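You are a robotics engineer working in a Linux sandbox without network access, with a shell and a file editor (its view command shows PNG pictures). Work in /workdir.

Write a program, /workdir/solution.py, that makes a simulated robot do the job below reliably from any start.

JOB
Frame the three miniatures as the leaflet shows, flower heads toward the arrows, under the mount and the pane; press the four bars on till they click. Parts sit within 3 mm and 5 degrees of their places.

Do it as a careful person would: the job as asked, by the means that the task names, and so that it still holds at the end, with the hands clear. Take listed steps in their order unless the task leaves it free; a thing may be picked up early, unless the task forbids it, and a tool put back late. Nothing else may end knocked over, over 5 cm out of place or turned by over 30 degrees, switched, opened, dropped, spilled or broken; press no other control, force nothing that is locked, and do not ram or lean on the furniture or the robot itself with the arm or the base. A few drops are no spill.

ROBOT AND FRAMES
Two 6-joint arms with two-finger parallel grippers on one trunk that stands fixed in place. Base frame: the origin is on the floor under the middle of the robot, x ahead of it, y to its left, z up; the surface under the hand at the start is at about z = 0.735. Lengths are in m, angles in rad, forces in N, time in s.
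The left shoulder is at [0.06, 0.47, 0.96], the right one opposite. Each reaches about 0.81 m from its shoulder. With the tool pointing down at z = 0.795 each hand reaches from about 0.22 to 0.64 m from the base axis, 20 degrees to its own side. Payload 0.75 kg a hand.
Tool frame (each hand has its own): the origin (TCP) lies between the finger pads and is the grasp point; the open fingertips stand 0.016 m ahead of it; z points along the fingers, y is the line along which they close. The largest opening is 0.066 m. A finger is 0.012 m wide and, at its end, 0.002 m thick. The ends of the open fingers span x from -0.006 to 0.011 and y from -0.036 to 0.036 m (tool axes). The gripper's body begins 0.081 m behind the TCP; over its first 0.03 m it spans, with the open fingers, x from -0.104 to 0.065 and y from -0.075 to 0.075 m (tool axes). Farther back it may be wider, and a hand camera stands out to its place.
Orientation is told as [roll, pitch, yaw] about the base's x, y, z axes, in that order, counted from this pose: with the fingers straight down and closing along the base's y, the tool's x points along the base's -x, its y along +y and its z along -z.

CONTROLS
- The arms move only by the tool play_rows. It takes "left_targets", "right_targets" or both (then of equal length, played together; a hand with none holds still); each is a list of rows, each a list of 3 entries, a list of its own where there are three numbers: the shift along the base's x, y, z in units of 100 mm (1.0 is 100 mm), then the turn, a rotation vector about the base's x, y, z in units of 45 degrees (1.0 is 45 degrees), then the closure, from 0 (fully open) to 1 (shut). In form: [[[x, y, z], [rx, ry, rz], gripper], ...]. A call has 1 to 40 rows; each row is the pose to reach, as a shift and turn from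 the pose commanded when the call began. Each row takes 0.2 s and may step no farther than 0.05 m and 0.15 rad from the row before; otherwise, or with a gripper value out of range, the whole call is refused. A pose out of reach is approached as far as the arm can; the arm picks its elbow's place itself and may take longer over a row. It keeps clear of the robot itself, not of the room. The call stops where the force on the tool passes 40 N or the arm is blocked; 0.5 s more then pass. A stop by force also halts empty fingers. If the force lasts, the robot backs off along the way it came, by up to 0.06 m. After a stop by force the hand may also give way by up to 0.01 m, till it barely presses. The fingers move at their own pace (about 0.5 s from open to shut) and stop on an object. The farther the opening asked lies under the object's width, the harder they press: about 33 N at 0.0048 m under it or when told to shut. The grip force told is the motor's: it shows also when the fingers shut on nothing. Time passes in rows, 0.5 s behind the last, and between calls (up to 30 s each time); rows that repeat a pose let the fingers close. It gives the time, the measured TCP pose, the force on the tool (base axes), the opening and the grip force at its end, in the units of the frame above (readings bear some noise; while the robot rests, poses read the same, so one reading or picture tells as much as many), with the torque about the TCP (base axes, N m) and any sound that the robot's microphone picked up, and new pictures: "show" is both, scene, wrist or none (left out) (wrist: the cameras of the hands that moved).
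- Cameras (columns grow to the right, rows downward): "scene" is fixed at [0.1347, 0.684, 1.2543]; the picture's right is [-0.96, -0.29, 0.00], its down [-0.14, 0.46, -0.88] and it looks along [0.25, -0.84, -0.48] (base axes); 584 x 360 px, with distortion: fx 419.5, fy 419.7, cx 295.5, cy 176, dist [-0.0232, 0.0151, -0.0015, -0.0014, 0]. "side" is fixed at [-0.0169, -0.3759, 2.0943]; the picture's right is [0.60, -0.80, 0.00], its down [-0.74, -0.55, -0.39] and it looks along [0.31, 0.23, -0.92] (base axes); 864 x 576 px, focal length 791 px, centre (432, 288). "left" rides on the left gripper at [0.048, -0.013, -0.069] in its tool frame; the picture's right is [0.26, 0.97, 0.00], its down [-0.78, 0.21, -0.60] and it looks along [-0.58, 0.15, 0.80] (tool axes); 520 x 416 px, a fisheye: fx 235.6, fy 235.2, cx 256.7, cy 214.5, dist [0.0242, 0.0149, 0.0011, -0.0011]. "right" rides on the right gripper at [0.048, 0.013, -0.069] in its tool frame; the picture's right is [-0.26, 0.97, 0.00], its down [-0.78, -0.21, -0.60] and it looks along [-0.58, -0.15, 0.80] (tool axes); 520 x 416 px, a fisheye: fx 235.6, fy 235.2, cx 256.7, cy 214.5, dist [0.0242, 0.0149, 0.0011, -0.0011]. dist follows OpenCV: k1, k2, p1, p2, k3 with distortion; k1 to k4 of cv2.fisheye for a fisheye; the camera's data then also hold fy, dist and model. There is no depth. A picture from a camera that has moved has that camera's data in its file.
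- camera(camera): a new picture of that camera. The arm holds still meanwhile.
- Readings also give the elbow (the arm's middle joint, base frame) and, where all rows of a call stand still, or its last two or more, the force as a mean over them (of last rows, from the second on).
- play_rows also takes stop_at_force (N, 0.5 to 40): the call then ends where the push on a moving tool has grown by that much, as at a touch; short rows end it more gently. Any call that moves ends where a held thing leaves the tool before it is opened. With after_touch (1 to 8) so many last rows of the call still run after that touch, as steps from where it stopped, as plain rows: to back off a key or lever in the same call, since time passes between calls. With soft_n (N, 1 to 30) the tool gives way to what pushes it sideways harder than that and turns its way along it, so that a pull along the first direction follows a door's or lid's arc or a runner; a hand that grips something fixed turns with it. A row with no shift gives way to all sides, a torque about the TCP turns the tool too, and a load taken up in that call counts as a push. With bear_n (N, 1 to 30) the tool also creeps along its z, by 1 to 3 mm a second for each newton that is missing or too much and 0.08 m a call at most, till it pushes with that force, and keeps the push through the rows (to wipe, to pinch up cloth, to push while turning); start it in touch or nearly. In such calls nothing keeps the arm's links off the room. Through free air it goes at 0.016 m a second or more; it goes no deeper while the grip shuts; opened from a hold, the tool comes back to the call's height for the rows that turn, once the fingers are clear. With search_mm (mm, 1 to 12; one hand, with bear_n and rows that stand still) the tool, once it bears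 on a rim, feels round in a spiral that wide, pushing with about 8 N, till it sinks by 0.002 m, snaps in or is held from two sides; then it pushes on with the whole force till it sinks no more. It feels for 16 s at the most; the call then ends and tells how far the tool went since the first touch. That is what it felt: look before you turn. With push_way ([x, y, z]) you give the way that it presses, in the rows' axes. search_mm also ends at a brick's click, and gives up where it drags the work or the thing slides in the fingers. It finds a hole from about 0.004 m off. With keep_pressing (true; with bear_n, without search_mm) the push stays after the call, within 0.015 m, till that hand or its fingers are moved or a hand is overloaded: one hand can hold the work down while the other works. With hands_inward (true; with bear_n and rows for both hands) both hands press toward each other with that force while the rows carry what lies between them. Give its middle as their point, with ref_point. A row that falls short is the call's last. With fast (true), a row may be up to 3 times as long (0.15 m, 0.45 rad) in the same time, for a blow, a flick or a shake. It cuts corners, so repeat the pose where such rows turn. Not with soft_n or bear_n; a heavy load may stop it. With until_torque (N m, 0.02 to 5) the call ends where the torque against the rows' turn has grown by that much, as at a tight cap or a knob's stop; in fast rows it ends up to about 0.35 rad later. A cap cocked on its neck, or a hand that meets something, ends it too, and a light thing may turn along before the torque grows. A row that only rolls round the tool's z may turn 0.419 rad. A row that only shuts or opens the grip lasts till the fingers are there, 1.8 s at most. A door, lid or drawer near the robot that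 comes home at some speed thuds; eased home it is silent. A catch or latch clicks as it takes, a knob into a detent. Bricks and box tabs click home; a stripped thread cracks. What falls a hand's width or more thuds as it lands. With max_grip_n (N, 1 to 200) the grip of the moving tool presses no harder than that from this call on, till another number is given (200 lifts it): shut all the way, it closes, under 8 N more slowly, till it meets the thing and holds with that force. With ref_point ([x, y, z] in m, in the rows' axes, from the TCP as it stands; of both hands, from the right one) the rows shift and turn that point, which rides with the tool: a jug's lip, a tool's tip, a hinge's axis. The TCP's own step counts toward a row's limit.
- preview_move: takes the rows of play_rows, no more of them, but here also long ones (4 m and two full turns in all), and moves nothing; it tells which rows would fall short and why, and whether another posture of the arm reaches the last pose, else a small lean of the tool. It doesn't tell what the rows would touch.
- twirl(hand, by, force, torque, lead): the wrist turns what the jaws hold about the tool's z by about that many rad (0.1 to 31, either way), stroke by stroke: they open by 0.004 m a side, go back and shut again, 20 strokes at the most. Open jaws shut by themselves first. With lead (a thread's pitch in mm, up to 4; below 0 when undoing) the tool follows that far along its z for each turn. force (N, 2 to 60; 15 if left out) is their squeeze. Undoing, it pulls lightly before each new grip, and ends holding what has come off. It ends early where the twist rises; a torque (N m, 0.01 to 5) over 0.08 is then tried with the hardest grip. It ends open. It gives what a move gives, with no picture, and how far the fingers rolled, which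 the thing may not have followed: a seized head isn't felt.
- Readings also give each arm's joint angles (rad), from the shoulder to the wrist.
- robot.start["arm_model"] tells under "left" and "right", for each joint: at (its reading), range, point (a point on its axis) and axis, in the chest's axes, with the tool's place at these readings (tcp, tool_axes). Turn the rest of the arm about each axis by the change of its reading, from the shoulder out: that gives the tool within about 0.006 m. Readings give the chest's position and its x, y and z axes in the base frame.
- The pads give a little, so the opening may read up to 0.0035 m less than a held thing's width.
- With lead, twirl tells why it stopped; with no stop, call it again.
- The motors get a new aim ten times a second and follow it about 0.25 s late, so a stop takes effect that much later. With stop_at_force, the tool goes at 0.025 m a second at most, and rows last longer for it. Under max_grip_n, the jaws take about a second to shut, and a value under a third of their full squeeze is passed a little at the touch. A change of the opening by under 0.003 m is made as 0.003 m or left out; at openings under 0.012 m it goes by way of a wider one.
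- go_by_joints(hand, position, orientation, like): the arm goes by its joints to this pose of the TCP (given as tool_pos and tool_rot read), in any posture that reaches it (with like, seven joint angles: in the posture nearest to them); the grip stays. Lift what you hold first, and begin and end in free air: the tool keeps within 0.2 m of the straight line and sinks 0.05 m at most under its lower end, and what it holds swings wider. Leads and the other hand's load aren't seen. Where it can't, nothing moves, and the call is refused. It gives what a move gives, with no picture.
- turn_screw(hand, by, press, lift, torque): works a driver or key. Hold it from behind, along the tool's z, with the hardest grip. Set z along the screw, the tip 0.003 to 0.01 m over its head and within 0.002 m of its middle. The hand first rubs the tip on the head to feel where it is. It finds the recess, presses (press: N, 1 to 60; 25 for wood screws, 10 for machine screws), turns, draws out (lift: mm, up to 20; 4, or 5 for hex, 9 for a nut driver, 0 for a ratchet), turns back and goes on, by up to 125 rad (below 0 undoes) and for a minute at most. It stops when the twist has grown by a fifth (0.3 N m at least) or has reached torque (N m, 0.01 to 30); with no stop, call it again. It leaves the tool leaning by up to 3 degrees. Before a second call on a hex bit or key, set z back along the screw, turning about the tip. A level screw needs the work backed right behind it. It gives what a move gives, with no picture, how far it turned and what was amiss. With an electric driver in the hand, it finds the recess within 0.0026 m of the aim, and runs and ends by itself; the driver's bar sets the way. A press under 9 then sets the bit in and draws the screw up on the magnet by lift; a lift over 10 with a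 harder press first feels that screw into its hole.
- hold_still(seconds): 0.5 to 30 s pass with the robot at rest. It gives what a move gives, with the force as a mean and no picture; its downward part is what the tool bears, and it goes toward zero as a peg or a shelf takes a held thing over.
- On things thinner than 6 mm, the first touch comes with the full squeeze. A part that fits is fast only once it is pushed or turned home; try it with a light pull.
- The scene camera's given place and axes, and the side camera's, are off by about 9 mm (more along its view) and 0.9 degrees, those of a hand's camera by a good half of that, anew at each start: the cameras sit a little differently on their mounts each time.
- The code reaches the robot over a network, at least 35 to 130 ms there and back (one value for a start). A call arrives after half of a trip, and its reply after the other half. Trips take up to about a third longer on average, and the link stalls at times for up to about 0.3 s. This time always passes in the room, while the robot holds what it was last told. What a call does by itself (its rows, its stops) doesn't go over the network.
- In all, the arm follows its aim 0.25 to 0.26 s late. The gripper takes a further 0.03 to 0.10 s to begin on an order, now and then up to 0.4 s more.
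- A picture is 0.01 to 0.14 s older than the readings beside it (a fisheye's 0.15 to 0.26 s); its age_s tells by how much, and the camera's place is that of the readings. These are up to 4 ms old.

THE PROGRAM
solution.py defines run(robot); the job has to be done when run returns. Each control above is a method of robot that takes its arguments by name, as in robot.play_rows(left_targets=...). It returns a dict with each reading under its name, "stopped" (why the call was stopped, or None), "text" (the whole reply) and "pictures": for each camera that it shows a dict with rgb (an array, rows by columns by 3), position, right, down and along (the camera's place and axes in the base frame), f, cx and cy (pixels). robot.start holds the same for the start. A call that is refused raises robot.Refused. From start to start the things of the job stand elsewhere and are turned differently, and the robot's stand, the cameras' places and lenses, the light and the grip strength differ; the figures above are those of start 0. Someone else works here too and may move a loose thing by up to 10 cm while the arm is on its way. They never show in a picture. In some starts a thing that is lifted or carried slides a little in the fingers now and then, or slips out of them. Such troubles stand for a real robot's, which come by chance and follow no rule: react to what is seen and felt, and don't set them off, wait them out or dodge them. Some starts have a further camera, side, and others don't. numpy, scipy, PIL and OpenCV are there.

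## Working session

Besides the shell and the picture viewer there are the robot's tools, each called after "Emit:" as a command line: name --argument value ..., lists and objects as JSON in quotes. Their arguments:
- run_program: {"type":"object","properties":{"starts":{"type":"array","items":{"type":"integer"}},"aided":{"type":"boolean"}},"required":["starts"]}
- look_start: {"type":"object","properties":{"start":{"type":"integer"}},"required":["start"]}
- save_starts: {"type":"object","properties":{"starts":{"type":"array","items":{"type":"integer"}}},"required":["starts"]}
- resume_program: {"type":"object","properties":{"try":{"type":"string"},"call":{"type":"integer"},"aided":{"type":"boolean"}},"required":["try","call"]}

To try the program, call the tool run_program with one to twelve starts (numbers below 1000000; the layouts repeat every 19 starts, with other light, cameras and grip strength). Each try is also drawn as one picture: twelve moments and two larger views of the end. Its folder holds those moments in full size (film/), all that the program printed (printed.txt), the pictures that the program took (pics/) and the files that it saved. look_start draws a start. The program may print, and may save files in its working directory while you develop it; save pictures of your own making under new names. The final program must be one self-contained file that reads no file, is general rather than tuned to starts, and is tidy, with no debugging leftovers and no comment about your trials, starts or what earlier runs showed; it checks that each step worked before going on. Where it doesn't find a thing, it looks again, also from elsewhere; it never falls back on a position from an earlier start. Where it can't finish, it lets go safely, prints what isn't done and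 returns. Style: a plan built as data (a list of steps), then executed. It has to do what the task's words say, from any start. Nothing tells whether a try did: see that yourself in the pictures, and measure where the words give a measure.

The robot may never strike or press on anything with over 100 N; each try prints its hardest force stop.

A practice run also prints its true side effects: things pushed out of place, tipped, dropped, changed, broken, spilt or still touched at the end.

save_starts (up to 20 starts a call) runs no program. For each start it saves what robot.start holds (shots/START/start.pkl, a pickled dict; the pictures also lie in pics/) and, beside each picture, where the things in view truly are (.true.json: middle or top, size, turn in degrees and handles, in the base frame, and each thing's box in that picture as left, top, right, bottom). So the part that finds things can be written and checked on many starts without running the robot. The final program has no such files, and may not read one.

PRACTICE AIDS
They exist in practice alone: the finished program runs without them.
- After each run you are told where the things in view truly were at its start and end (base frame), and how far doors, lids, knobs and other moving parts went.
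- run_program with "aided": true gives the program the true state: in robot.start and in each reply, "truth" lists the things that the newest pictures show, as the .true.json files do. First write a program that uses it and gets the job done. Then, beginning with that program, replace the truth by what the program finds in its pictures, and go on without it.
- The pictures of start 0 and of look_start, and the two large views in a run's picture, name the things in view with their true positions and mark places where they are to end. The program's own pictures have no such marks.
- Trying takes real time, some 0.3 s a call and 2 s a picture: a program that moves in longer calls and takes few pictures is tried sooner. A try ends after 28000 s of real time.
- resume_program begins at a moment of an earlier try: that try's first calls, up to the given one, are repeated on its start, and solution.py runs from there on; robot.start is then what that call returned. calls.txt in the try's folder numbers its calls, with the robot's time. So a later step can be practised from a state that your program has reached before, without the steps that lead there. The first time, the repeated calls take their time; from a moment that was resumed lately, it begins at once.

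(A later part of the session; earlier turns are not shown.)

```bash
cd /workdir; cat src/h_plan.py
```

```text
# ---------------------------------------------------------------- choosing hands, grips and resting places

LEG_COST = 10.0
TOUCH_OPENING = 4 * MM


class Trouble(Exception):
    """Something did not go as meant; the step may be tried again."""


@dataclass
class Leg:
    """One carry of a part: by which hand, in which grip, and to which pose on which thing."""
    hand: Hand
    grip: np.ndarray
    support: Thing
    place: np.ndarray

    def target(self):
        return self.support.now() @ self.place

    def over(self, part, height):
        """The tool's pose that holds the part so high above its target."""
        return raised(self.target(), height) @ inv(part.pose)

    def slid(self, part):
        """Whether the held part has left this grip."""
        slide = six_of(pose(-FINGERTIPS) @ part.pose @ self.grip @ pose(FINGERTIPS))
        return norm(slide[:3]) > 2.5 * MM or norm(slide[3:]) > 5 * DEG

    def check_grip(self, part):
        if self.slid(part):
            raise Trouble(f"the {part.name} slid in the jaws")


def strain(hand, wrists):
    """A cost for how far the arm has to stretch; endless beyond its reach."""
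    reach = norm(wrists - hand.chain.shoulder, axis=-1)
    return np.where(reach > LONGEST_REACH, np.inf, (np.maximum(reach - 0.52, 0) / 0.03) ** 2)


def hindrance(tools, opening, things):
    """A cost for how near the gripper comes to the things; endless where it would run into them."""
    fingers, body = (carry_all(tools, points) for points in gripper_points(opening))
    by_fingers, by_body = distances(fingers + 2 * MM * Z_AXIS, things).min(-1), distances(body, things).min(-1)
    cost = np.interp(by_fingers / MM, (-2, 0, 0.8, 2, 3), (120, 14, 4, 1, 0))
    cost += (np.maximum(20 * MM - by_body, 0) / (6 * MM)) ** 2
    return np.where((by_fingers < -2 * MM) | (by_body < 8 * MM), np.inf, cost)


def mistrust(hand, tools):
    """A cost for poses like those where this hand was in trouble."""
    cost = np.zeros(len(tools))
    for tool in hand.shunned:
        near = (abs(tools[:, :2, 3] - tool[:2, 3]) < (0.03, 0.1)).all(1)
        cost += 6 * near * np.exp(-(norm(tools[:, :3, :3] - tool[:3, :3], axis=(1, 2)) / 0.25) ** 2)
    return cost


def free_places(scene, kit, part, margin=6 * MM, uneven=0):
    """The places on a board, or on the table between the things, that have room for a part."""
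    others, cell = scene.besides(part, kit.table, kit.trunk), 5 * MM
    grid = lattice(np.arange(0.1, 0.8, cell), np.arange(-0.7, 0.7, cell), [TABLE])[:, :, 0]
    level = np.where(distances(grid + 3 * MM * Z_AXIS, others) < 2 * MM, 6 * MM, 0)
    level[(distances(grid + 14 * MM * Z_AXIS, others) < 7 * MM) | (scene.inside(grid) < cell)] = np.nan
    places = np.array([flat(x, y, TABLE, yaw) for x, y, yaw in itertools.product(
        np.arange(0.26, 0.6, 0.02), np.arange(-0.5, 0.51, 0.02), np.arange(8) * np.pi / 4)])
    footprint = lattice(*(np.linspace(-half, half, int(half / cell) + 2) for half in part.shape.size[:2] + margin), [0])
    cells = np.rint((carry_all(places, footprint.reshape(-1, 3)) - grid[0, 0]) / cell).astype(int)
    heights = level[cells[..., 0], cells[..., 1]]
    return [(kit.table, inv(kit.table.now()) @ raised(place, height.max()))
            for place, height in zip(places, heights) if np.ptp(height) <= uneven]


def resting_places(scene, kit, part):
    """Where a part can be put down and taken anew: on the free stands and, but for a sheet, on level places."""
    others = [other for other in kit.parts if other in scene.besides(part)]
    boards = [board for board in kit.boards if board in scene.things and len(board.shape.boxes) > 1]
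    stands = [(board, stand) for board, stand in itertools.product(boards, part.stands)
              if distances(carry(board.now() @ stand, part.shape.points), others).min() > 4 * MM]
    return stands if isinstance(part, Sheet) else stands + free_places(scene, kit, part)


def cheapest_chain(cost, awkward, final):
    """The cheapest chain of up to three legs from place 0 to a final place, given a cost for each place and hold.

    Gives its cost and its legs as (from, hold, to).
    """
    to_go, choices = np.where(final, 0, np.inf), []
    for _ in range(3):
        onward = cost + to_go[:, None]
        totals = cost + onward.min(0) + awkward + LEG_COST
        choices.append((totals.argmin(1), onward.argmin(0)))
        to_go = np.where(final, 0, totals.min(1))
    place, chain = 0, []
    for holds, ends in reversed(choices):
        if not final[place]:
            chain.append((place, holds[place], ends[holds[place]]))
            place = chain[-1][2]
    return to_go[0], chain


def effort(hands, tools, opening, things):
    """For each hand, a cost for taking each of the tool's poses."""
    by_hand = [strain(hand, hand.chain.wrist(tools)) + mistrust(hand, tools) for hand in hands]
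    return hindrance(tools, opening, things) + by_hand


def route(scene, part, goals, rests=()):
    """The cost and the first leg of the easiest way to one of the goals, by way of resting places if need be."""
    places, hands, others = [(part, np.eye(4)), *goals, *rests], scene.hands, scene.besides(part)
    poses = np.array([support.now() @ place for support, place in places])
    final = np.isin(np.arange(len(places)), 1 + np.arange(len(goals)))
    grips, awkward = leaning_grips(part.holds())
    held = part.holder in hands
    if held:
        grips, awkward = np.vstack([grips, [inv(part.pose)]]), np.r_[awkward, 3]
    cost = np.stack([strain(hand, carry_all(poses, hand.chain.wrist(grips))) for hand in hands], 1)
    if held:
        cost[0], rolls = np.inf, np.zeros(cost.shape[1:])
        cost[0, hands.index(part.holder), -1] = -3
    else:
        rolled = np.array([effort(hands, poses[0] @ part.rolled(grips, roll), part.opening, others)
                           + (roll / (4 * DEG)) ** 2 for roll in part.rolls])
        cost[0], rolls = rolled.min(0), np.take(part.rolls, rolled.argmin(0))
    weighed, tried = {0}, {(0, side, len(grips) - 1) for side in (0, 1) if held}

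    def grip_at(place, side, grip):
        return part.rolled(grips[grip], rolls[side, grip] * (place == 0))

    while True:
        total, chain = cheapest_chain(cost.reshape(len(places), -1), np.tile(awkward, len(hands)), final)
        if np.isinf(total):
            return total, None
        stops = [(place, *divmod(hold, len(grips))) for start, hold, end in chain for place in (start, end)]
        unweighed = {stop[0] for stop in stops} - weighed
        if unweighed:
            for place in unweighed:
                cost[place] = effort(hands, poses[place] @ grips, part.opening, others)
            weighed |= unweighed
        elif tried.issuperset(stops):
            return total, Leg(hands[stops[0][1]], grip_at(*stops[0]), *places[stops[1][0]])
        else:
            for stop in set(stops) - tried:
                if not hands[stop[1]].can_take(poses[stop[0]] @ grip_at(*stop), part.opening):
                    cost[stop] = np.inf
            tried.update(stops)


def tipped(upset, grip):
    """The lowest pose over a level place from which a part in this grip falls over, and how far it drops from there."""
    fingers, body = gripper_points(upset.opening)
    options = []
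    for vector in upset.tips:
        tip = pose(axes=turn(vector)) @ pose(-upset.shape.hull.mean(0))
        lowest = carry(tip, upset.shape.hull)[:, 2].min()
        lift = max(MM - lowest, 3 * MM - carry(tip @ grip, fingers)[:, 2].min(),
                   13 * MM - carry(tip @ grip, body)[:, 2].min())
        options.append((raised(tip, lift), lift + lowest))
    return min(options, key=lambda option: option[1])


def tipping_pose(scene, kit, upset):
    """Where the hand that holds a part best lets it fall over: low, with room, and where it can be taken up again."""
    hand, grip, lifts = upset.holder, inv(upset.pose), np.array([0, 10, 20, 30]) * MM
    tool, tools, costs = tipped(upset, grip)[0] @ grip, [], []
    for margin, uneven, cost in ((30 * MM, 0, 0), (16 * MM, 0, 3), (16 * MM, 7 * MM, 6), (6 * MM, 7 * MM, 12)):
        for support, place in free_places(scene, kit, upset, margin, uneven):
            at = support.now() @ place
            far = min(strain(each, at[:3, 3] + 0.2 * Z_AXIS).clip(0, 8) for each in scene.hands)
            near_edge = (max(0.12 - scene.inside(at[:3, 3]), 0) / 0.02) ** 2
            tools += [raised(at @ tool, lift) for lift in lifts]
            costs += [cost + far + near_edge + (lift / (8 * MM)) ** 2 for lift in lifts]
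    tools = np.reshape(tools, (-1, 4, 4))
    choices = by_ease([hand], [tools, raised(tools, 0.05)], upset.opening, scene.besides(upset), costs)
    for _, column in itertools.islice(choices, 200):
        if flight(hand, raised(tools[column], 0.01)):
            return tools[column]
    raise Trouble(f"there is no place to turn the {upset.name} over")


def touching(point, axes):
    """The tool's pose with the lowest edge of its shut fingertips at a point."""
    return pose(point - axes @ (FINGERTIPS + X_AXIS * np.clip(-40 * MM * axes[2, 0], -5 * MM, 5 * MM)), axes)


def by_ease(hands, tools, opening, things, awkward):
    """The hands that can take all poses of a column of the tool's poses, each with that column, the easiest first."""
    cost = np.max([effort(hands, row, opening, things) for row in tools], 0) + awkward
    for side, hand in enumerate(hands):
        away = tools[0] - hand.now()
        cost[side] += 0.3 * norm(away[:, :3, :3], axis=(1, 2)) + 3 * norm(away[:, :3, 3], axis=1)
    for side, column in zip(*np.unravel_index(np.argsort(cost, None), cost.shape)):
        if cost[side, column] < np.inf and all(hands[side].can_take(row[column], opening) for row in tools):
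            yield hands[side], column


def easiest(*choice):
    for hand, column in by_ease(*choice):
        return hand, column
    raise Trouble("no hand gets there")


def toucher(scene, points):
    """The hand, and the tool's axes, that suit best to push down on some points with the shut fingertips."""
    turns = np.array(list(itertools.product(np.arange(12) * 30 * DEG, LEANS[LEANS >= 0])))
    axes = np.array([leaning_down(*angles) for angles in turns])
    tools = np.array([[raised(touching(point, each), 5 * MM) for each in axes] for point in points])
    hand, column = easiest(scene.hands, tools, TOUCH_OPENING, scene.things, (turns[:, 1] / (12 * DEG)) ** 2)
    return hand, axes[column]
```

```bash
cd /workdir; cat src/i_skills.py
```

```text
# ---------------------------------------------------------------- skills

TIP_POINTS = FINGERTIPS + np.array([(20, 0, 0), (-10, 17, 0), (-10, -17, 0)]) * MM


class Worker:
    """Looks, moves, picks, lays and presses."""

    def __init__(self, robot):
        self.scene, self.kit = Scene(), Kit()
        self.hands = [Hand(robot, self.scene, side) for side in ("left", "right")]
        self.clicks_counted = 0
        for fixed in (self.kit.table, self.kit.trunk):
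            self.scene.put(fixed, fixed.rest, spread(0.01, 0.01))

    def clicks(self):
        return sum(hand.arm.snaps for hand in self.hands)

    def look(self, hand, *loose):
        """Takes a picture and follows the things in it, of which some may have moved. Gives it and their fits."""
        view, fits, load = hand.picture(), {}, hand.load()
        for thing in sorted(self.scene.things, key=lambda thing: (thing is not load, -len(thing.shape.boxes))):
            if len(thing.shape.points) and self.scene.knows(thing) and norm(gap(thing.now(), hand.now())[:3]) < 0.4:
                leeway = thing.lying(5, 3) if thing in loose else None
                if thing is load:
                    leeway = spread([4, 0.2, 4], [1, 8, 1], inv(load.pose) @ pose(FINGERTIPS))
                fits[thing] = self.scene.track(hand, view, thing, leeway)
        return view, {thing: fit for thing, fit in fits.items() if fit}

    def lose(self, thing, reason):
        thing.lost_at, thing.seated = thing.now(), False
        thing.losses += 1
        self.scene.forget(thing)
        raise Trouble(f"the {thing.name} {reason}")

    def confirm(self, hand, thing):
        """Looks whether a thing is still in its place. One that was missed and then found there again is believed."""
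        view, fits = self.look(hand, thing)
        invisible = not len(thing.shape.points) or (thing.shape.glassy and thing.framed)
        if not (thing.back_in_place() or invisible or (thing in fits and thing.confirmed(view, fits[thing]))):
            self.lose(thing, "is not where it was")

    def go(self, hand, path, free=True):
        arrived, part = hand.arm.follow(path, free), hand.load()
        reason = hand.arm.reply["stopped"] or "it could not reach its goal"
        if part and not arrived:
            self.jaws(hand, 0)
        if part and hand.arm.opening < part.width - 6 * MM:
            part.patience = PATIENCE_AFTER_FALL
            self.lose(part, f"slipped out of the {hand.side} hand")
        if not arrived:
            hand.shunned.append(hand.chain.forward(path[-1] + hand.errors[:6])[0])
            raise Trouble(f"the {hand.side} hand stopped: {reason}")

    def steer(self, hand, goal, free=True):
        self.go(hand, joint_path(hand, line(hand.now(), goal), hand.arm.angles), free)

    def fly(self, hand, goal):
        path = flight(hand, goal)
        if path is None:
            hand.shunned.append(goal)
            raise Trouble(f"the {hand.side} hand has no clear way to its goal")
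        self.go(hand, path)

    def park(self, hand):
        goal = pose((0.3, np.copysign(0.52, hand.chain.shoulder[1]), 0.92), leaning_down(0))
        if norm(gap(hand.now(), goal)[:3]) > 0.05:
            self.fly(hand, goal)

    def travel(self, hand, goal, opening=None):
        """Takes the other hand out of the way and this one to a pose, setting empty jaws on the way."""
        self.park(next(other for other in self.hands if other is not hand))
        if opening is not None and not hand.load():
            hand.arm.closure = 1 - opening / FULL_OPENING
        self.fly(hand, goal)

    def jaws(self, hand, opening):
        hand.arm.closure = 1 - opening / FULL_OPENING
        hand.arm.play([hand.arm.aim])

    def nudge(self, hand, goal, points, free=True):
        """A small move by the joints that promise the least error at some points that ride with the tool.

        A joint that slides comes to rest a little off, the more so after a very short slide.
        """
        tool, rates = hand.now(), hand.error_rates()[:, :6]
        weights = np.array([1, 1, 0.5])
        rows = np.vstack([weights[:, None] * (tool[:3, :3] @ (rates[:3] + np.cross(rates[3:].T, point).T))
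                          for point in points] + [0.08 * tool[:3, :3] @ rates[3:]])
        wanted = np.r_[((carry(goal, points) - carry(tool, points)) * weights).ravel(), 0.08 * gap(tool, goal)[3:]]
        options = []
        for chosen in itertools.product((0, 1), repeat=6):
            if any(chosen):
                step = np.linalg.lstsq(rows * chosen, wanted, rcond=1e-6)[0] * chosen
                slip = np.interp(np.abs(step), [0.001, 0.005], [0.0025, 0.0012]) * chosen
                options.append((norm(wanted - rows @ step) ** 2 + norm(rows * slip) ** 2, step))
        self.go(hand, [hand.arm.angles + min(options, key=lambda option: option[0])[1]], free)

    def settle(self, hand, goal, points, sideways, upward, free=True):
        """Nudges the tool until some points that ride with it are near their goal. Tells whether they were at once."""
        for count in range(8):
            off = np.abs(carry(goal, points) - carry(hand.now(), points))
            if off[:, :2].max() < sideways and off[:, 2].max() < upward:
                break
            self.nudge(hand, goal, points, free)
        return count == 0

    def grasp(self, hand, thing, grip, width):
        """Comes down round a thing, looking on the way, and shuts the jaws where it has this width."""
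        planned, opening = thing.now(), opening_for(width)
        top = thing.shape.size[2] - carry(grip, FINGERTIPS)[2] + 5 * MM * abs(grip[2, 0])
        points = carry(inv(grip), thing.shape.corners.clip(-0.05, 0.05))

        def over(height):
            return raised(thing.now() @ grip, height)

        self.travel(hand, over(0.075), opening)
        for height in (top + 0.02, top + 0.005):
            self.confirm(hand, thing)
            change = gap(planned, thing.now())
            if norm(change[:3]) > 0.015 or norm(change[3:]) > 8 * DEG:
                raise Trouble(f"the {thing.name} lies otherwise than it seemed from afar")
            self.steer(hand, over(height))
        for height, sideways, upward in np.array([(top / MM + 3.5, 1.1, 1.5), (0, 2, 0.7), (0, 2, 1)]) * MM:
            self.settle(hand, over(height), points, sideways, upward, free=height > 0)
            if thing not in self.look(hand)[1]:
                self.steer(hand, raised(hand.now(), 0.03))
                self.lose(thing, "moved as the fingers came down")
        self.jaws(hand, 0)
        if abs(hand.arm.opening - width + 1.5 * MM) > 3.5 * MM + 10 * MM * abs(grip[2, 1]):
            self.jaws(hand, opening)
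            hand.shunned.append(hand.now())
            self.lose(thing, "was not caught by the jaws")

    def pick(self, hand, part, grip):
        roll = abs(grip[2, 1]) / DEG
        self.grasp(hand, part, grip, part.width)
        held = inv(hand.now()) @ part.now()
        held[1, 3] -= carry(held, part.shape.size * Z_AXIS / 2)[1]
        doubt = spread([0.8, 0.3, 0.8 + roll / 10], [0.8 + roll / 2, 1, 1], inv(held) @ pose(FINGERTIPS))
        self.scene.put(part, held, doubt, hand)
        part.patience = type(part).patience
        self.look(hand)
        self.steer(hand, raised(hand.now(), 0.03))
        self.look(hand)

    def lay(self, part, leg):
        """Carries a held part over its place and lowers it, anew if it lands on a rim. Tells whether it got down.

        A sinking hand tends to stray away from its shoulder, so it aims a little short.
        """
        hand, framed = leg.hand, leg.support is self.kit.frame
        rims, proud, play = (part.rims, part.proud, 0.5 * MM) if framed else ((0,), MM, 2.5 * MM)
        self.travel(hand, leg.over(part, rims[0] + 0.04))
        self.confirm(hand, leg.support)
        short = 0.4 * MM * unit(carry(inv(leg.target()), hand.chain.shoulder) * (1, 1, 0))
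        for along in np.array([0, 0, 0, 0.6, -0.6, 0, 1, -1, 0]) * MM:
            aim, rim = replace(leg, place=leg.place @ pose(short + along * X_AXIS)), rims[-1]
            if part.misfit(aim.target())[2] > rim + 1.5 * MM:
                rim = rims[0]
                leg.check_grip(part)
                self.steer(hand, aim.over(part, rim + 0.014))
                self.confirm(hand, leg.support)
            for _ in range(3):
                leg.check_grip(part)
                self.settle(hand, aim.over(part, rim + 0.0025), part.corners_held(), play, 1.3 * MM)
                self.look(hand)
                if part.misfit(aim.target())[0] < 1.4 * play:
                    break
            if self.lower(part, aim, rims[-1], proud, play):
                return True
        return False

    def lower(self, part, leg, rim, proud, play):
        """Lowers a part in short steps. Tells whether it is down, or at least too deep inside the rim to be lifted."""
        stalls = 0
        for _ in range(12):
            before = part.misfit(leg.target())[1]
            self.nudge(leg.hand, leg.over(part, max(before - 3 * MM, proud - MM)), part.corners_held(), free=False)
            self.scene.loosen(self.kit.frame, spread([0.2, 0.2, 0], [0, 0, 0.1]))
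            self.look(leg.hand, leg.support)
            aside, lowest, highest = part.misfit(leg.target())
            inside = (lowest + highest) / 2 < rim - 1.8 * MM and rim > proud + 2 * MM
            if highest < proud + 1.3 * MM if inside else (highest < proud + 2.5 * MM and aside < 1.5 * play):
                return True
            stalls += lowest > before - 0.7 * MM
            if leg.slid(part) or stalls >= (6 if inside else 2):
                break
        return inside

    def release(self, part, leg):
        """Opens the jaws, rises and looks how the part lies."""
        hand = leg.hand
        self.jaws(hand, min(part.opening, part.width + 8 * MM))
        at = inv(leg.target()) @ part.now()
        laid = leg.place @ flat(*at[:2, 3], 0, yaw_of(at))
        self.scene.put(part, laid, spread([0.7, 0.7, 1.5], [1.5, 1, 1]), leg.support)
        part.seated, part.lost_at = part.framed, None
        self.steer(hand, raised(hand.now(), 0.035))
        self.confirm(hand, part)
        aside, _, highest = part.misfit(leg.target())
        part.seated = part.framed and (part.shape.glassy or (aside < 2.2 * MM and highest < part.proud + 3.3 * MM))

    def put_down(self, part):
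        for places in (resting_places, free_places):
            leg = route(self.scene, part, places(self.scene, self.kit, part))[1]
            if leg:
                self.lay(part, leg)
                return self.release(part, leg)
        raise Trouble(f"there is no place to put the {part.name} down")

    def turn_over(self, upset):
        """Takes up a part that has fallen over, tips it past its balance on a free place and lets it down there."""
        others = self.scene.besides(upset)
        if upset.holder not in self.hands:
            upset.patience -= 1
            grips, awkward = leaning_grips(upset.holds())
            awkward += [(tipped(upset, grip)[1] / (6 * MM)) ** 2 for grip in grips]
            grips = np.vstack([upset.rolled(grips, roll) for roll in upset.rolls])
            awkward = np.concatenate([awkward + (roll / (4 * DEG)) ** 2 for roll in upset.rolls])
            hand, column = easiest(self.hands, [upset.now() @ grips], upset.opening, others, awkward)
            self.pick(hand, upset, grips[column])
        hand = upset.holder
        goal = tipping_pose(self.scene, self.kit, upset)
        self.travel(hand, raised(goal, 0.01))
        self.settle(hand, goal, TIP_POINTS, 4 * MM, 1.2 * MM, free=False)
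        self.jaws(hand, upset.opening)
        self.scene.forget(upset)
        upset.original.lost_at = upset.now()
        self.steer(hand, raised(pose(-0.03 * goal[:3, 2] * (1, 1, 0)) @ goal, 5 * MM))

    def rake(self, part):
        """Sets the shut fingertips on a part and draws it toward a free place, off what it leans on or lies against."""
        part.patience, top = PATIENCE_AFTER_FALL, carry(part.now(), part.shape.size * Z_AXIS)
        places = free_places(self.scene, self.kit, part, 15 * MM)
        ways = [((support.now() @ place)[:3, 3] - top) * (1, 1, 0) for support, place in places]
        way = unit(min(ways, key=lambda way: abs(norm(way) - 0.035), default=-X_AXIS))
        hand, axes = toucher(self.scene, [top, top + 0.04 * way])
        self.travel(hand, raised(touching(top, axes), 0.06), TOUCH_OPENING)
        self.look(hand)
        for height in (0.045, 0.035, 0.025):
            self.settle(hand, raised(touching(top, axes), height), TIP_POINTS, 2 * MM, 1.5 * MM)
        for shift in np.arange(-40, 41, 5).clip(0) * MM:
            lowest = touching((*(top + shift * way)[:2], TABLE), axes)
            self.steer(hand, raised(lowest, max(gap(lowest, hand.now())[2] - 6.5 * MM, 0)), free=False)
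        self.steer(hand, raised(hand.now(), 0.04))
        self.lose(part, "was drawn aside")

    def let_go(self, hand):
        """Lowers what the hand holds onto whatever is beneath it, and opens the jaws."""
        part, drops = hand.load(), np.arange(0, 0.4, 2 * MM)
        points = carry_all(np.array([raised(hand.now(), -drop) for drop in drops]),
                           np.vstack([hand.bulk(), carry(part.pose, part.shape.points)]))
        drop = drops[(distances(points, self.scene.besides(part)).min(1) < 2 * MM).argmax()]
        hand.arm.follow(joint_path(hand, line(hand.now(), raised(hand.now(), -drop)), hand.arm.angles), free=False)
        self.jaws(hand, part.opening)
        self.scene.put(part, part.now(), part.lying(5, 3))

    def touch(self, hand, axes, thing, point):
        """Sets the shut fingertips down lightly on a point of the frame or of a thing in it. Gives their height."""
        def over(height):
            return raised(touching(carry(thing.now(), point), axes), height)

        self.travel(hand, over(0.04), TOUCH_OPENING)
        self.confirm(hand, self.kit.frame)
        self.steer(hand, over(0.014))
        self.look(hand)
        self.settle(hand, over(0.006), TIP_POINTS, 1.2 * MM, 1.5 * MM)
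        for height in (0.002, -0.002, -0.004):
            self.nudge(hand, over(height), TIP_POINTS, free=False)
        return carry(hand.now(), FINGERTIPS)[2] - self.kit.frame.now()[2, 3]

    def rub(self, hand, shifts):
        """Moves the fingertips along a level track while they bear on what they touch, leading them where they lag."""
        start = hand.now()
        for shift in shifts:
            goal, lead = pose(shift) @ start, -3 * MM * Z_AXIS
            for _ in range(3):
                self.steer(hand, pose(lead) @ goal, free=False)
                lag = gap(hand.now(), goal)[:3] * (1, 1, 0)
                if norm(lag) < MM:
                    break
                lead = lead + lag.clip(-3 * MM, 3 * MM)

    def rub_about(self, hand, size):
        """Rubs to and fro across and along the frame, so that a part that lies on a rim drops in."""
        track = np.array([(0, 1, 0), (0, -1, 0), (0, 0, 0), (1, 0, 0), (-1, 0, 0), (0, 0, 0)])
        self.rub(hand, size * track @ self.kit.frame.now()[:3, :3].T)

    def bear_down(self, hand):
        """Pushes straight down, harder and harder, until there is a click. Tells whether there was one."""
        arm, snaps, start, aim = hand.arm, hand.arm.snaps, hand.now(), hand.arm.aim
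        for _ in range(13):
            drift = carry(hand.now(), FINGERTIPS) - carry(start, FINGERTIPS)
            aim = pose((-0.7 * drift[0], -0.7 * drift[1], -3 * MM)) @ aim
            if arm.snaps > snaps or norm(drift) > 6 * MM or not arm.play([aim]):
                break
        return arm.snaps > snaps

    def lift_off(self, hand):
        self.steer(hand, raised(hand.now(), 0.035))
        self.scene.loosen(self.kit.frame, spread([1.5, 1.5, 0], [0, 0, 0.8]))
        self.confirm(hand, self.kit.frame)
```

```bash
cd /workdir; cat src/j_job.py
```

```text
# ---------------------------------------------------------------- the job

TABLE_SPOTS = [(0.3, -0.03), (0.51, -0.08), (0.52, -0.28), (0.55, -0.47), (0.3, -0.42), (0.3, -0.22),
               (0.3, 0.1), (0.48, 0.2), (0.48, 0.38), (0.3, 0.35)]
SEARCH_AREA = np.array([(-0.17, -0.25), (0.3, 0.25)])
LEAFLET_AREA = np.array([(0, -0.2), (0.3, 0.2)])
WALL_PIECE = 33.6 * MM
WAYS_TO_LOOK = [(0.235, 0), (0.19, 35 * DEG), (0.19, -35 * DEG)]


class Framer(Worker):
    """The steps of the job, each of which makes one attempt."""

    def look_at(self, spot, distance, yaw, lean=None):
        """Looks at a spot of the table. Gives the hand and its picture, or nothing if no hand gets there."""
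        axes = leaning_down(yaw, -np.interp(spot[0], (0.3, 0.65), (0, 33 * DEG)) if lean is None else lean)
        tool = pose((max(spot[0], 0.28), spot[1], TABLE) - distance * axes[:, 2], axes)
        for hand in sorted(self.hands, key=lambda hand: (bool(hand.load()), abs(hand.chain.shoulder[1] - spot[1]))):
            room = distances(carry(tool, hand.bulk()), self.scene.besides(hand.load())).min()
            if room > 0.012 and strain(hand, hand.chain.wrist(tool)) < np.inf and hand.can_take(tool, FULL_OPENING):
                self.travel(hand, tool, FULL_OPENING)
                return hand, self.look(hand)[0]
        return None, None

    def searches(self, thing, spot):
        """What to look for, in which area, beside which things and on what.

        A part that was lost may have fallen over, and may lie on the frame or on other parts.
        """
        kit, scene = self.kit, self.scene
        if thing is kit.leaflet:
            spot = kit.frame.now()[:2, 3]
        area = spot + (LEAFLET_AREA if thing is kit.leaflet else SEARCH_AREA)
        yield thing, *area, scene.things
        if isinstance(thing, Part) and thing.lost_at is not None and scene.knows(kit.frame):
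            alike = [part for part in kit.parts if type(part) is type(thing) and (scene.knows(part) or part.fast)]
            sides = kit.frame_sides if isinstance(thing, Bar) else []
            frame_area = kit.frame.now()[:2, 3] + [[-0.14], [0.14]]
            for upset in thing.upsets:
                yield upset, *area, [kit.frame, *alike]
            yield thing, *frame_area, alike, not thing.shape.glassy, kit.frame
            for upset in thing.upsets[:1]:
                yield upset, *frame_area, alike + sides, True, kit.frame
            for guise in () if thing.shape.glassy else (thing, *thing.upsets[:1]):
                yield guise, *area, [kit.frame, *alike], True

    def search(self, hand, view, thing, spot):
        """Searches a picture about a spot. Gives what it found, if anything."""
        return next((way[0] for way in self.searches(thing, spot) if self.scene.discover(hand, view, *way)), None)

    def find(self, things, also=()):
        """Looks for things, first where they were lost and then all over the table, and for some more on the way."""
        located = self.scene.located
        stops = [(thing.lost_at[:2, 3], way, ()) for thing in things if thing.lost_at is not None and not located(thing)
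                 for way in np.roll(WAYS_TO_LOOK, 1 - thing.losses, 0)]
        stops += [(spot, way, () if way[1] else also) for way in WAYS_TO_LOOK for spot in TABLE_SPOTS]
        for spot, way, extra in stops:
            missing = [thing for thing in (*extra, *things) if not located(thing)]
            if not missing:
                return
            hand, view = self.look_at(spot, *way)
            for thing in missing if hand else ():
                found = self.search(hand, view, thing, spot)
                if found and thing.lost_at is None:
                    self.scene.spanned = np.vstack([self.scene.spanned, carry(thing.now(), thing.shape.hull)])
                elif found is thing and not thing.back_in_place():
                    thing.lost_at = None
        if not located(*things):
            raise Trouble("not found: " + ", ".join(thing.name for thing in things if not located(thing)))

    def find_parts(self):
        """Finds the loose parts and, the first time, the boards; the one on which the pictures lie has stands."""
        kit = self.kit
        self.find(kit.loose_parts(), kit.boards)
        if kit.pictures_spot is None:
            kit.pictures_spot = np.median([part.now()[:3, 3] for part in (*kit.miniatures, kit.mount, kit.pane)], 0)
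            with suppress(Trouble):
                self.find(kit.boards)
        for board in kit.boards:
            if self.scene.knows(board) and norm(board.now()[:3, 3] - kit.pictures_spot) < 0.15:
                board.shape = board_shape(stands=True)

    def stuck(self):
        """The parts beside the frame that could not be taken up where they lie."""
        frame = self.kit.frame
        return [part for part in self.kit.parts + self.kit.upsets
                if part.patience <= 0 and self.scene.knows(part) and part.holder not in self.hands
                and (abs(inv(frame.now()) @ part.now())[:2, 3] > frame.shape.size[:2]).any()]

    def fallen(self):
        return [upset for upset in self.kit.upsets if self.scene.knows(upset)]

    def read_leaflet(self):
        """Gives each miniature the seat in which the leaflet's drawing from above shows its flower.

        The leaflet stands at the back of the table, so the hands keep out of the room behind it from now on.
        """
        leaflet, wall, hues = self.kit.leaflet, self.kit.room_wall, []
        for distance, yaw in ((0.165, 0), (0.18, 20 * DEG), (0.18, -20 * DEG)):
            foot = carry(leaflet.now(), DRAWN_WINDOWS[1] * X_AXIS)
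            hand, view = self.look_at(foot[:2], distance, yaw, -40 * DEG)
            at = hand and inv(hand.camera()) @ leaflet.now()
            if hand and view.shows(view.project(carry(at, DRAWN_WINDOWS))).all():
                hues.append(leaflet.hues(view, at))
                scores = {order: np.mean(hues, 0)[order, range(3)].sum() for order in itertools.permutations(range(3))}
                second, best = sorted(scores, key=scores.get)[-2:]
                if scores[best] > scores[second] + 0.03:
                    for miniature, window in zip(self.kit.miniatures, best):
                        miniature.seats = (flat((window - 1) * 60 * MM, 0, 13.8 * MM),)
                    self.scene.put(wall, leaflet.now() @ inv(leaflet.rest) @ wall.rest, spread(0.01, 0.01))
                    return
        self.lose(leaflet, "could not be read")

    def overreach(self, reach):
        """How far the frame lies beyond where the nearer arm, stretched so far, gets to its middle."""
        x, y, _ = self.kit.frame.now()[:3, 3]
        ahead, across, _ = min((np.abs((x, y, 0) - hand.chain.shoulder) for hand in self.hands), key=norm)
        return ahead - np.sqrt(reach ** 2 - (across - 0.085) ** 2)

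    def frame_is_near(self):
        return self.overreach(0.58) < 0 or any(bar.seated for bar in self.kit.bars)

    def pull_frame(self):
        """Takes the frame by its near wall, between two notches, and draws it as far as is needed and there is room."""
        frame = self.kit.frame
        for part in filter(None, (hand.load() for hand in self.hands)):
            self.put_down(part)
        others = [thing for thing in self.scene.besides(frame, self.kit.table) if thing.holder is not frame]
        outline = carry(frame.now(), frame.shape.points * (1, 1, 0.2))
        pulls = np.linspace(self.overreach(0.555), self.overreach(0.575), 6)
        pull = next((pull for pull in pulls if distances(outline - pull * X_AXIS, others).min() > 6 * MM), pulls[-1])
        grips, awkward = leaning_grips([(0, np.pi / 2, -39 * MM, 16 * MM)])
        grips, away = np.vstack([pose(u * X_AXIS) @ grips for u in (-0.03, 0.03)]), pose(-pull * X_AXIS)
        tools = np.array([frame.now() @ grips, away @ frame.now() @ grips])
        hand, column = easiest(self.hands, tools, opening_for(WALL_PIECE), self.scene.things, np.tile(awkward, 2))
        self.grasp(hand, frame, grips[column], WALL_PIECE)
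        start = hand.now()
        with suppress(Trouble):
            self.steer(hand, raised(away @ start, MM), free=False)
        self.jaws(hand, opening_for(WALL_PIECE))
        drawn = hand.now() @ inv(start) @ frame.pose
        self.scene.put(frame, flat(*drawn[:2, 3], frame.pose[2, 3], yaw_of(drawn)), frame.lying(3, 3))
        self.lift_off(hand)

    def next_leg(self, part):
        taken = [bar.pose[:3, 3] for bar in self.kit.bars if bar.seated]
        goals = [(self.kit.frame, seat) for seat in part.seats
                 if all(norm(seat[:3, 3] - spot) > 0.02 for spot in taken)]
        cost, leg = route(self.scene, part, goals)
        if cost > 2 * LEG_COST:
            cost, leg = route(self.scene, part, goals, resting_places(self.scene, self.kit, part))
        if leg is None:
            raise Trouble(f"there is no way to bring the {part.name} to its place")
        return leg

    def bring(self, part):
        """Carries a part to its seat, or to a resting place on the way there."""
        if part.holder not in self.hands or not self.scene.knows(part):
            part.patience -= 1
            leg = self.next_leg(part)
            self.pick(leg.hand, part, leg.grip)
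        leg = self.next_leg(part)
        self.clicks_counted, framed = self.clicks(), leg.support is self.kit.frame
        try:
            hopeless = (framed and part.held_too_deep()) or (not self.lay(part, leg) and framed)
        except Trouble:
            if part in self.scene.things or part.misfit(leg.target())[0] > 10 * MM:
                raise
            hopeless = False
        if hopeless:
            self.put_down(part)
            raise Trouble(f"the {part.name} does not go in from this grip")
        self.release(part, leg)
        if part.seated and isinstance(part, Miniature):
            self.build_in(part)

    def build_in(self, part):
        """Counts a part as a piece of the frame from now on."""
        frame = self.kit.frame
        seat = min(part.seats, key=lambda seat: part.misfit(frame.now() @ seat)[0])
        part.pose = seat if isinstance(part, Bar) else flat(*part.pose[:2, 3], seat[2, 3], yaw_of(part.pose))
        part.seated = part.fast = True
        self.scene.forget(part)
        if part.inlaid:
            frame.shape = frame.shape.topped(part.inlaid, part.pose)

    def feel_pane(self):
        """Feels whether the pane lies lower than the frame's rim, and rubs it in while it doesn't.

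        The rim is felt on both sides, since a pane that lies askew may cover it on one.
        """
        frame, mount, pane = self.kit.frame, self.kit.mount, self.kit.pane
        *rims, middle = np.array([(30, -40, 25), (-30, 40, 25), (0, 0, 24)]) * MM
        hand, axes = toucher(self.scene, carry(frame.now(), [*rims, middle]))
        levels = [self.touch(hand, axes, frame, rim) for rim in rims]
        level = min(np.mean(levels), min(levels) + 0.5 * MM)
        for enough, size in np.array([(1, 3), (0.7, 5), (0.5, 8), (0.4, 0)]) * MM:
            depth = level - self.touch(hand, axes, frame, middle)
            if depth > enough or not size:
                break
            self.rub_about(hand, size)
            self.scene.loosen(mount, spread([1, 1, 0], [0, 0, 0.5]))
            self.lift_off(hand)
        self.lift_off(hand)
        if depth > 3.2 * MM:
            self.lose(pane, "is not in the frame")
        if depth <= enough:
            pane.pose, pane.seated = flat(*pane.pose[:2, 3], rims[0][2], yaw_of(pane.pose)), False
            raise Trouble("the pane lies on the rim")
        self.build_in(mount)
        self.build_in(pane)

    def press(self, bar):
        """Presses a bar on until it clicks. If it doesn't, its ends are rubbed onto their pins, or it is laid anew."""
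        top, end = bar.shape.size * Z_AXIS, max(bar.shape.size[0] - 27 * MM, 0) * X_AXIS
        for loose_ends in ((), (top - end, top + end)):
            for point in loose_ends:
                hand, axes = toucher(self.scene, carry(bar.now(), [point]))
                self.touch(hand, axes, bar, point)
                self.rub_about(hand, 2 * MM)
                self.lift_off(hand)
            hand, axes = toucher(self.scene, carry(bar.now(), [top]))
            self.touch(hand, axes, bar, top)
            if self.clicks() > self.clicks_counted or self.bear_down(hand):
                self.build_in(bar)
                return self.lift_off(hand)
            hand.shunned.append(hand.now())
            self.scene.loosen(bar, spread(1, 1))
            self.lift_off(hand)
        bar.seated = False

    def withdraw(self):
        """Puts down what is still held and takes both hands clear."""
        for hand in sorted(self.hands, key=lambda hand: hand.load() is None):
            for last_try in (False, False, True, True):
                with suppress(Trouble, hand.robot.Refused):
                    if hand.load() and last_try:
                        self.let_go(hand)
                    elif hand.load():
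                        self.put_down(hand.load())
                    self.park(hand)
                    break


@dataclass
class Step:
    name: str
    attempt: Callable
    done: Callable
    tries: int


def make_plan(framer):
    kit = framer.kit

    def laying(part):
        return Step(f"lay the {part.name} in", partial(framer.bring, part), lambda: part.seated, 18)

    def pressing(bar):
        return Step(f"press the {bar.name} on", partial(framer.press, bar), lambda: bar.fast, 6)

    return [
        Step("find the frame", partial(framer.find, [kit.frame]), lambda: framer.scene.knows(kit.frame), 3),
        Step("find the leaflet", partial(framer.find, [kit.leaflet]), lambda: framer.scene.knows(kit.leaflet), 3),
        Step("read the leaflet", framer.read_leaflet, lambda: all(part.seats for part in kit.miniatures), 3),
        Step("find the parts", framer.find_parts, lambda: framer.scene.located(*kit.loose_parts()), 3),
        Step("free what cannot be taken up", lambda: framer.rake(framer.stuck()[0]), lambda: not framer.stuck(), 5),
        Step("turn over what has fallen", lambda: framer.turn_over(framer.fallen()[0]),
             lambda: not framer.fallen(), 10),
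        Step("bring the frame within reach", framer.pull_frame, framer.frame_is_near, 4),
        *map(laying, (*kit.miniatures, kit.mount, kit.pane)),
        Step("feel that the pane lies flat", framer.feel_pane, lambda: kit.pane.fast, 5),
        *(step for bar in kit.bars for step in (laying(bar), pressing(bar))),
    ]


def run(robot):
    framer = Framer(robot)
    plan = make_plan(framer)
    while (step := next((step for step in plan if not step.done()), None)) and step.tries:
        try:
            step.attempt()
        except (Trouble, robot.Refused) as trouble:
            print(f"{step.name}: {trouble}")
        step.tries -= not step.done()
    framer.withdraw()
    print("Not done: " + "; ".join(step.name for step in plan if not step.done()) if step else "Done.")
```

```bash
cd /workdir; cat src/c_track.py
```

```text
# ---------------------------------------------------------------- fitting shapes to a hand camera's picture

@dataclass
class Fit:
    """A shape's pose in the camera, what the picture tells about it, and how much of it was found.

    `share` is the part of the edges in sight that was found, `crosswise` that of those across its length.
    """
    pose: np.ndarray
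    information: np.ndarray
    found: int
    share: float
    crosswise: float
    error: float

    @property
    def merit(self):
        return self.found * self.share * (1.5 - self.error)

    def offset(self, other):
        """About how many pixels the edges of the shape at another pose lie from the fitted ones."""
        step = six_of(inv(other) @ self.pose)
        return np.sqrt(step @ self.information @ step / max(self.found, 1))


def camera_pose(picture):
    return pose(picture["position"], squared_up(np.array([picture["right"], picture["down"], picture["along"]]).T))


class Lens:
    """A hand's fisheye camera: its projection and its place in the tool's frame."""

    def __init__(self, picture, tool):
        self.focal = np.array([picture["f"], picture.get("fy", picture["f"])])
        self.centre = np.array([picture["cx"], picture["cy"]])
        self.bend = np.r_[np.asarray(picture["dist"])[3::-1], 1.0]
        self.nominal = self.mount = inv(tool) @ camera_pose(picture)
        height, width = picture["rgb"].shape[:2]
        grid = np.stack(np.meshgrid(np.arange(width), np.arange(height)), -1)
        radius = norm(grid - self.centre, axis=2)
        lit = cv2.blur(picture["rgb"].max(2), (5, 5)) > 20
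        self.circle = radius < np.percentile(radius[lit], 99.9) - 5
        self.circle[:2] = self.circle[-2:] = self.circle[:, :2] = self.circle[:, -2:] = False
        self.all_rays = self.rays(grid).astype(np.float32)
        self.masks = {}

    def project(self, points):
        off_axis = np.hypot(points[..., 0], points[..., 1])
        angle = np.arctan2(off_axis, points[..., 2])
        scale = angle * np.polyval(self.bend, angle ** 2) / np.maximum(off_axis, 1e-12)
        return points[..., :2] * scale[..., None] * self.focal + self.centre

    def rays(self, pixels):
        bent = (np.asarray(pixels, float) - self.centre) / self.focal
        angle = length = norm(bent, axis=-1, keepdims=True)
        for _ in range(6):
            angle = length / np.polyval(self.bend, angle ** 2)
        return np.concatenate([unit(bent) * np.sin(angle), np.cos(angle)], -1)

    def calibrate(self, rgb, opening):
        """Finds where the camera truly sits from the fingers' outlines. Tells whether they were found."""
        tool = inv(self.nominal)
        fit = View(self, rgb).fit(fingers_shape(opening), tool, spread([4, 4, 9], 0.4, self.nominal), least=6)
        if fit.share > 0.7:
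            self.mount, self.masks = inv(fit.pose), {}
        return fit.share > 0.7

    def covered(self, corners, margin):
        """The pixels behind the convex hull of some points, given in the camera's frame."""
        planes = ConvexHull(np.vstack([np.zeros(3), unit(corners)])).equations
        planes = planes[np.abs(planes[:, 3]) < 1e-9, :3].astype(np.float32)
        inside = np.full(self.circle.shape, len(planes) > 0)
        for plane in planes:
            inside &= self.all_rays @ plane < margin / self.focal[0]
        return inside

    def beside_fingers(self, opening):
        key = round(opening / (0.4 * MM))
        if key not in self.masks:
            solids = [(solid + Y_AXIS * key * 0.2 * MM) * [1, side, 1] for solid in FINGER_SOLIDS for side in (-1, 1)]
            hidden = [self.covered(carry(inv(self.mount), solid), 3) for solid in solids + [PALM_SOLID]]
            self.masks[key] = self.circle & ~np.any(hidden, 0)
        return self.masks[key]


class View:
    """One picture of a hand camera. With an opening given, the fingers are masked."""

    def __init__(self, lens, rgb, opening=None):
        self.lens, self.project = lens, lens.project
        self.rgb = rgb.astype(np.float32)
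        self.clear = lens.circle if opening is None else lens.beside_fingers(opening)
        self.logs = np.log(cv2.GaussianBlur(self.rgb, (0, 0), 0.8) + 10)
        self.slopes = None

    def shows(self, pixels):
        height, width = self.clear.shape
        at = np.rint(pixels).astype(int)
        return self.clear[at[..., 1].clip(0, height - 1), at[..., 0].clip(0, width - 1)]

    def colours(self, pixels):
        pixels = pixels.astype(np.float32)
        return cv2.remap(self.rgb, pixels, None, cv2.INTER_CUBIC, borderMode=cv2.BORDER_REPLICATE)

    def logs_at(self, pixels):
        return cv2.remap(self.logs, pixels.astype(np.float32), None, cv2.INTER_LINEAR, borderMode=cv2.BORDER_REPLICATE)

    def rates(self, at, points):
        """Pixels of the points of a thing at the pose `at`, and their rates with its small motions."""
        seen = carry(at, points)
        pixels = self.project(seen)
        by_shift = np.stack([self.project(seen + 1e-5 * axis) - pixels for axis in at[:3, :3].T], -1) / 1e-5
        return pixels, np.concatenate([by_shift, np.cross(points[:, None], by_shift)], -1)

    def edges(self, shape, at, hiders):
        """The samples in sight: indices, pixels, normals onto their faces, colour steps and weights.

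        The faint edges of glass count only where the ground behind them is plain.
        """
        eye = inv(at)[:3, 3]
        to_eye = eye - shape.points
        walled = (to_eye * shape.outward).sum(1) > 0
        contrast = np.where(walled[:, None], shape.crease, shape.outline)
        pixels, rates = self.rates(at, shape.points)
        tangent, outward, down = ((rates[..., :3] @ way[..., None])[..., 0]
                                  for way in (shape.along, shape.outward, -shape.face))
        normal = unit(tangent[:, ::-1] * [1, -1])
        normal *= -np.sign((normal * outward).sum(1, keepdims=True))
        wall = np.abs((down * normal).sum(1)) * shape.drop
        keep = contrast.any(1) & self.shows(pixels) & ((unit(to_eye) * shape.face).sum(1) > 0.1)
        keep &= ~(walled & (wall > 0.4) & (wall < 2.0))
        index = np.flatnonzero(keep)
        index = index[~shape.hides(eye, shape.points[index] + 0.1 * MM * unit(to_eye[index]), -0.02 * MM)]
        for other, other_at in hiders:
            into = inv(other_at) @ at
            spots, margin = shape.points[index], 0.8 * MM
            if shape.glassy:
                spots, margin = spots + 5 * (spots - eye), 3 * MM
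            hidden = partial(other.hides, carry(into, eye), carry(into, spots))
            index = index[~hidden(margin) | (other.plain and hidden(-2.5 * MM))]
        weight = np.minimum(1, norm(tangent[index], axis=1) * shape.spacing[index] / 4)
        return index, pixels[index], normal[index], contrast[index], weight

    def steps(self, pixels, normal, contrast, reach, least):
        """Offsets and strengths of the three best colour steps across each sample."""
        across = np.arange(-reach - 2, reach + 2.01, 0.5)
        line = pixels[:, None] + normal[:, None] * across[:, None]
        beside = 1.2 * (normal[:, ::-1] * [1, -1])[:, None]
        colour = sum(self.colours(line + side * beside) for side in (-1, 0, 1)) / 3
        colour = colour ** 2 / (2 * colour.mean(1, keepdims=True) + 10)
        rise = 2 * gaussian_filter1d((colour * unit(contrast)[:, None]).sum(2), 1.2, axis=1, order=1, mode="nearest")
        before, here, after = rise[:, 3:-5], rise[:, 4:-4], rise[:, 5:-3]
        peak = (here > before) & (here >= after) & (here > least) & self.shows(line[:, 4:-4])
        offset = across[4:-4] + 0.25 * (before - after) / np.minimum(before - 2 * here + after, -1e-6)
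        best = np.argsort(-(here * peak), 1)[:, :3]
        return np.take_along_axis(offset, best, 1), np.take_along_axis(here * peak, best, 1)

    def refine(self, shape, at, expected, doubt, hiders=(), reaches=(5, 3, 2), least=3.0):
        """Moves the shape onto the edges near it, weighed against where it was expected."""
        prior = inv(doubt)
        for reach in reaches:
            index, pixels, normal, contrast, weight = self.edges(shape, at, hiders)
            if len(index) < 8:
                return Fit(at, np.zeros((6, 6)), 0, 0.0, 0.0, 9.0)
            offsets, strength = self.steps(pixels, normal, contrast, reach, least)
            trust = np.minimum(strength / (4 * least), 1) * np.sqrt(strength / (strength[:, :1] + 1e-6))
            for scale in reach * np.array([0.6, 0.4, 0.3, 0.25]):
                now, rates = self.rates(at, shape.points[index])
                rows = (normal[:, None] @ rates)[:, 0]
                misses = offsets - ((now - pixels) * normal).sum(1, keepdims=True)
                votes = trust / (1 + (misses / scale) ** 2) ** 2
                miss = np.take_along_axis(misses, votes.argmax(1)[:, None], 1)[:, 0]
                pull = rows.T * (weight * votes.max(1)) / (0.6 + scale / 2) ** 2
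                information = pull @ rows
                step = np.linalg.solve(information + prior, pull @ miss - prior @ six_of(inv(expected) @ at))
                at = at @ motion(step)
        good = (np.abs(miss) < 1) & (votes.max(1) > 0.02)
        error = float(np.sqrt(np.mean(miss[good] ** 2))) if good.any() else 9.0
        found, across = weight[good].sum(), weight * (np.abs(shape.along[index, 0]) < 0.5)
        crosswise = (across[good].sum() + 3) / (across.sum() + 3)
        return Fit(at, information, int(found), found / weight.sum(), crosswise, error)

    def guesses(self, shape, at, doubt, hiders, least, count=5):
        """The poses within the doubt that match the picture's coarse edges best."""
        index, pixels, normal, contrast, _ = self.edges(shape, at, hiders)
        if len(index) < 8:
            return []
        some = np.unique(np.linspace(0, len(index) - 1, 160).astype(int))
        pixels, normal, contrast = pixels[some], normal[some], contrast[some]
        rates = self.rates(at, shape.points[index[some]])[1]
        root = np.linalg.cholesky(doubt)
        _, sizes, ways = np.linalg.svd((rates @ root).reshape(-1, 6), full_matrices=False)
        sizes /= np.sqrt(len(some))
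        if sizes[0] < 1.5:
            return []
        if self.slopes is None:
            soft = cv2.GaussianBlur(self.rgb, (0, 0), 1.5)
            self.slopes = np.concatenate(np.gradient(soft, axis=(1, 0)), 2) * self.clear[..., None]
        trials = int(np.clip(3 * np.prod(np.maximum(1, 1.5 * sizes)), 200, 12000))
        draws = 1.25 * np.random.default_rng(0).standard_normal((trials, 6)) * (sizes > 1.2)
        moves = draws @ ways @ root.T
        spots = np.rint(pixels + np.einsum("nij,mj->mni", rates, moves)).astype(int)
        height, width = self.clear.shape
        wanted = (normal[:, :, None] * unit(contrast)[:, None]).reshape(-1, 6).astype(np.float32)
        slopes = self.slopes[spots[..., 1].clip(0, height - 1), spots[..., 0].clip(0, width - 1)]
        score = np.tanh(np.einsum("mnk,nk->mn", slopes, wanted) / (2.5 * least)).mean(1) - 0.004 * (draws ** 2).sum(1)
        chosen = []
        for k in np.argsort(-score)[:60]:
            if all(norm((draws[k] - draws[j]) * sizes) > 4 for j in chosen):
                chosen.append(k)
        return [at @ motion(moves[k]) for k in chosen[:count]]

    def fit(self, shape, expected, doubt, hiders=(), least=3.0, start=None):
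        """The best fit of a shape that is expected at a pose in the camera, with a covariance."""
        if start is None:
            starts = [expected] + self.guesses(shape, expected, doubt, hiders, least)
            fits = [self.refine(shape, at, expected, doubt, hiders, least=least) for at in starts]
            start = max(fits, key=lambda fit: fit.merit).pose
        return self.refine(shape, start, expected, doubt, hiders, (2, 2), least)

    def likenesses(self, shape, at, hiders):
        """The samples in sight, and how well the picture agrees with each."""
        index, pixels, normal, contrast, _ = self.edges(shape, at, hiders)
        if not len(index):
            return index, np.zeros(0)
        inner, outer = self.logs_at(np.stack([pixels + 2.5 * normal, pixels - 2.5 * normal]))
        return index, shape.likeness(inner - outer, contrast)

    def sides(self, shape, at, hiders):
        """How well the picture agrees with the edges that face -u, +u, -v and +v, and with all of them."""
        index, likeness = self.likenesses(shape, at, hiders)
        groups = [likeness[shape.outward[index] @ way > 0.9] for way in (-X_AXIS, X_AXIS, -Y_AXIS, Y_AXIS)]
        return np.array([np.median(group) if len(group) > 3 else 0.0 for group in groups + [likeness]])

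    def ends(self, shape, at, axis):
        """Just short of both ends of a shape, and just past them: 1 if its edges show, -1 if not, 0 if out of sight."""
        verdicts = []
        for shift, way in itertools.product((0, 22 * MM), (-axis, axis)):
            index, likeness = self.likenesses(shape, at @ pose(shift * way), ())
            last = (shape.points[index] @ way + 18 * MM > shape.size @ axis) & (np.abs(shape.along[index] @ way) > 0.5)
            verdicts.append(0 if last.sum() < 3 else 1 if np.median(likeness[last]) > 0.45 else -1)
        return verdicts[:2], verdicts[2:]

    def surface(self, at, *ranges):
        """A lattice of points on a thing, and the logarithms of their colours."""
        points = lattice(*ranges).reshape(-1, 3)
        return points, self.logs_at(self.project(carry(at, points))[None])[0]

    def ink(self, at, half):
        """Points on a white square, and the hues printed there."""
        side = np.linspace(-half, half, 21)
        points, logs = self.surface(at, side, side, [0.0])
        ink = logs - logs[logs.sum(1) >= np.percentile(logs.sum(1), 70)].mean(0)
        return points, ink - ink.mean(1, keepdims=True)

    def scan(self, shape, camera, rest, yaws, low, high, count=6):
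        """The poses that match best, of a shape that lies in some place and turn on a part of the table."""
        step = np.clip(shape.size[:2].max() / 10, 2.5 * MM, 4 * MM)
        cells = np.ceil((high - low) / step / 8).astype(int)
        coarse, fine = (np.stack(np.meshgrid(*(start + (np.arange(n * split) + 0.5) * step * 8 / split
                                               for start, n in zip(low, cells)), [0.0]), -1)[:, :, 0]
                        for split in (1, 8))
        logs = np.where(self.clear[..., None], self.logs, np.nan)
        into, to_eye = inv(camera), (camera[:3, 3] - fine).astype(np.float32)

        def chart(point):
            pixels = cv2.resize(self.project(carry(into, coarse + point)).astype(np.float32), tuple(cells * 8))
            return cv2.remap(logs, pixels, None, cv2.INTER_NEAREST, borderMode=cv2.BORDER_REPLICATE)

        some = np.unique(np.linspace(0, len(shape.points) - 1, 40).astype(int))
        scores = np.zeros((len(yaws), *fine.shape[:2]), np.float32)
        for score, yaw in zip(scores, yaws):
            at = flat(0, 0, 0, yaw) @ rest
            for k, point, outward in zip(some, carry(at, shape.points[some]), shape.outward[some] @ at[:3, :3].T):
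                rise = chart(point - 0.8 * step * outward) - chart(point + 0.8 * step * outward)
                likeness = shape.likeness(rise, shape.outline[k])
                if (shape.crease[k] != shape.outline[k]).any():
                    walled = to_eye @ outward.astype(np.float32) > point @ outward
                    likeness = np.where(walled, shape.likeness(rise, shape.crease[k]), likeness)
                score += cv2.patchNaNs(likeness.astype(np.float32), 0)
        best, poses = scores.max(0), []
        for _ in range(count):
            cell = np.unravel_index(best.argmax(), best.shape)
            poses.append(flat(*fine[cell], yaws[scores[:, cell[0], cell[1]].argmax()]) @ rest)
            best[norm(fine - fine[cell], axis=2) < 5 * step] = -np.inf
        return poses
```

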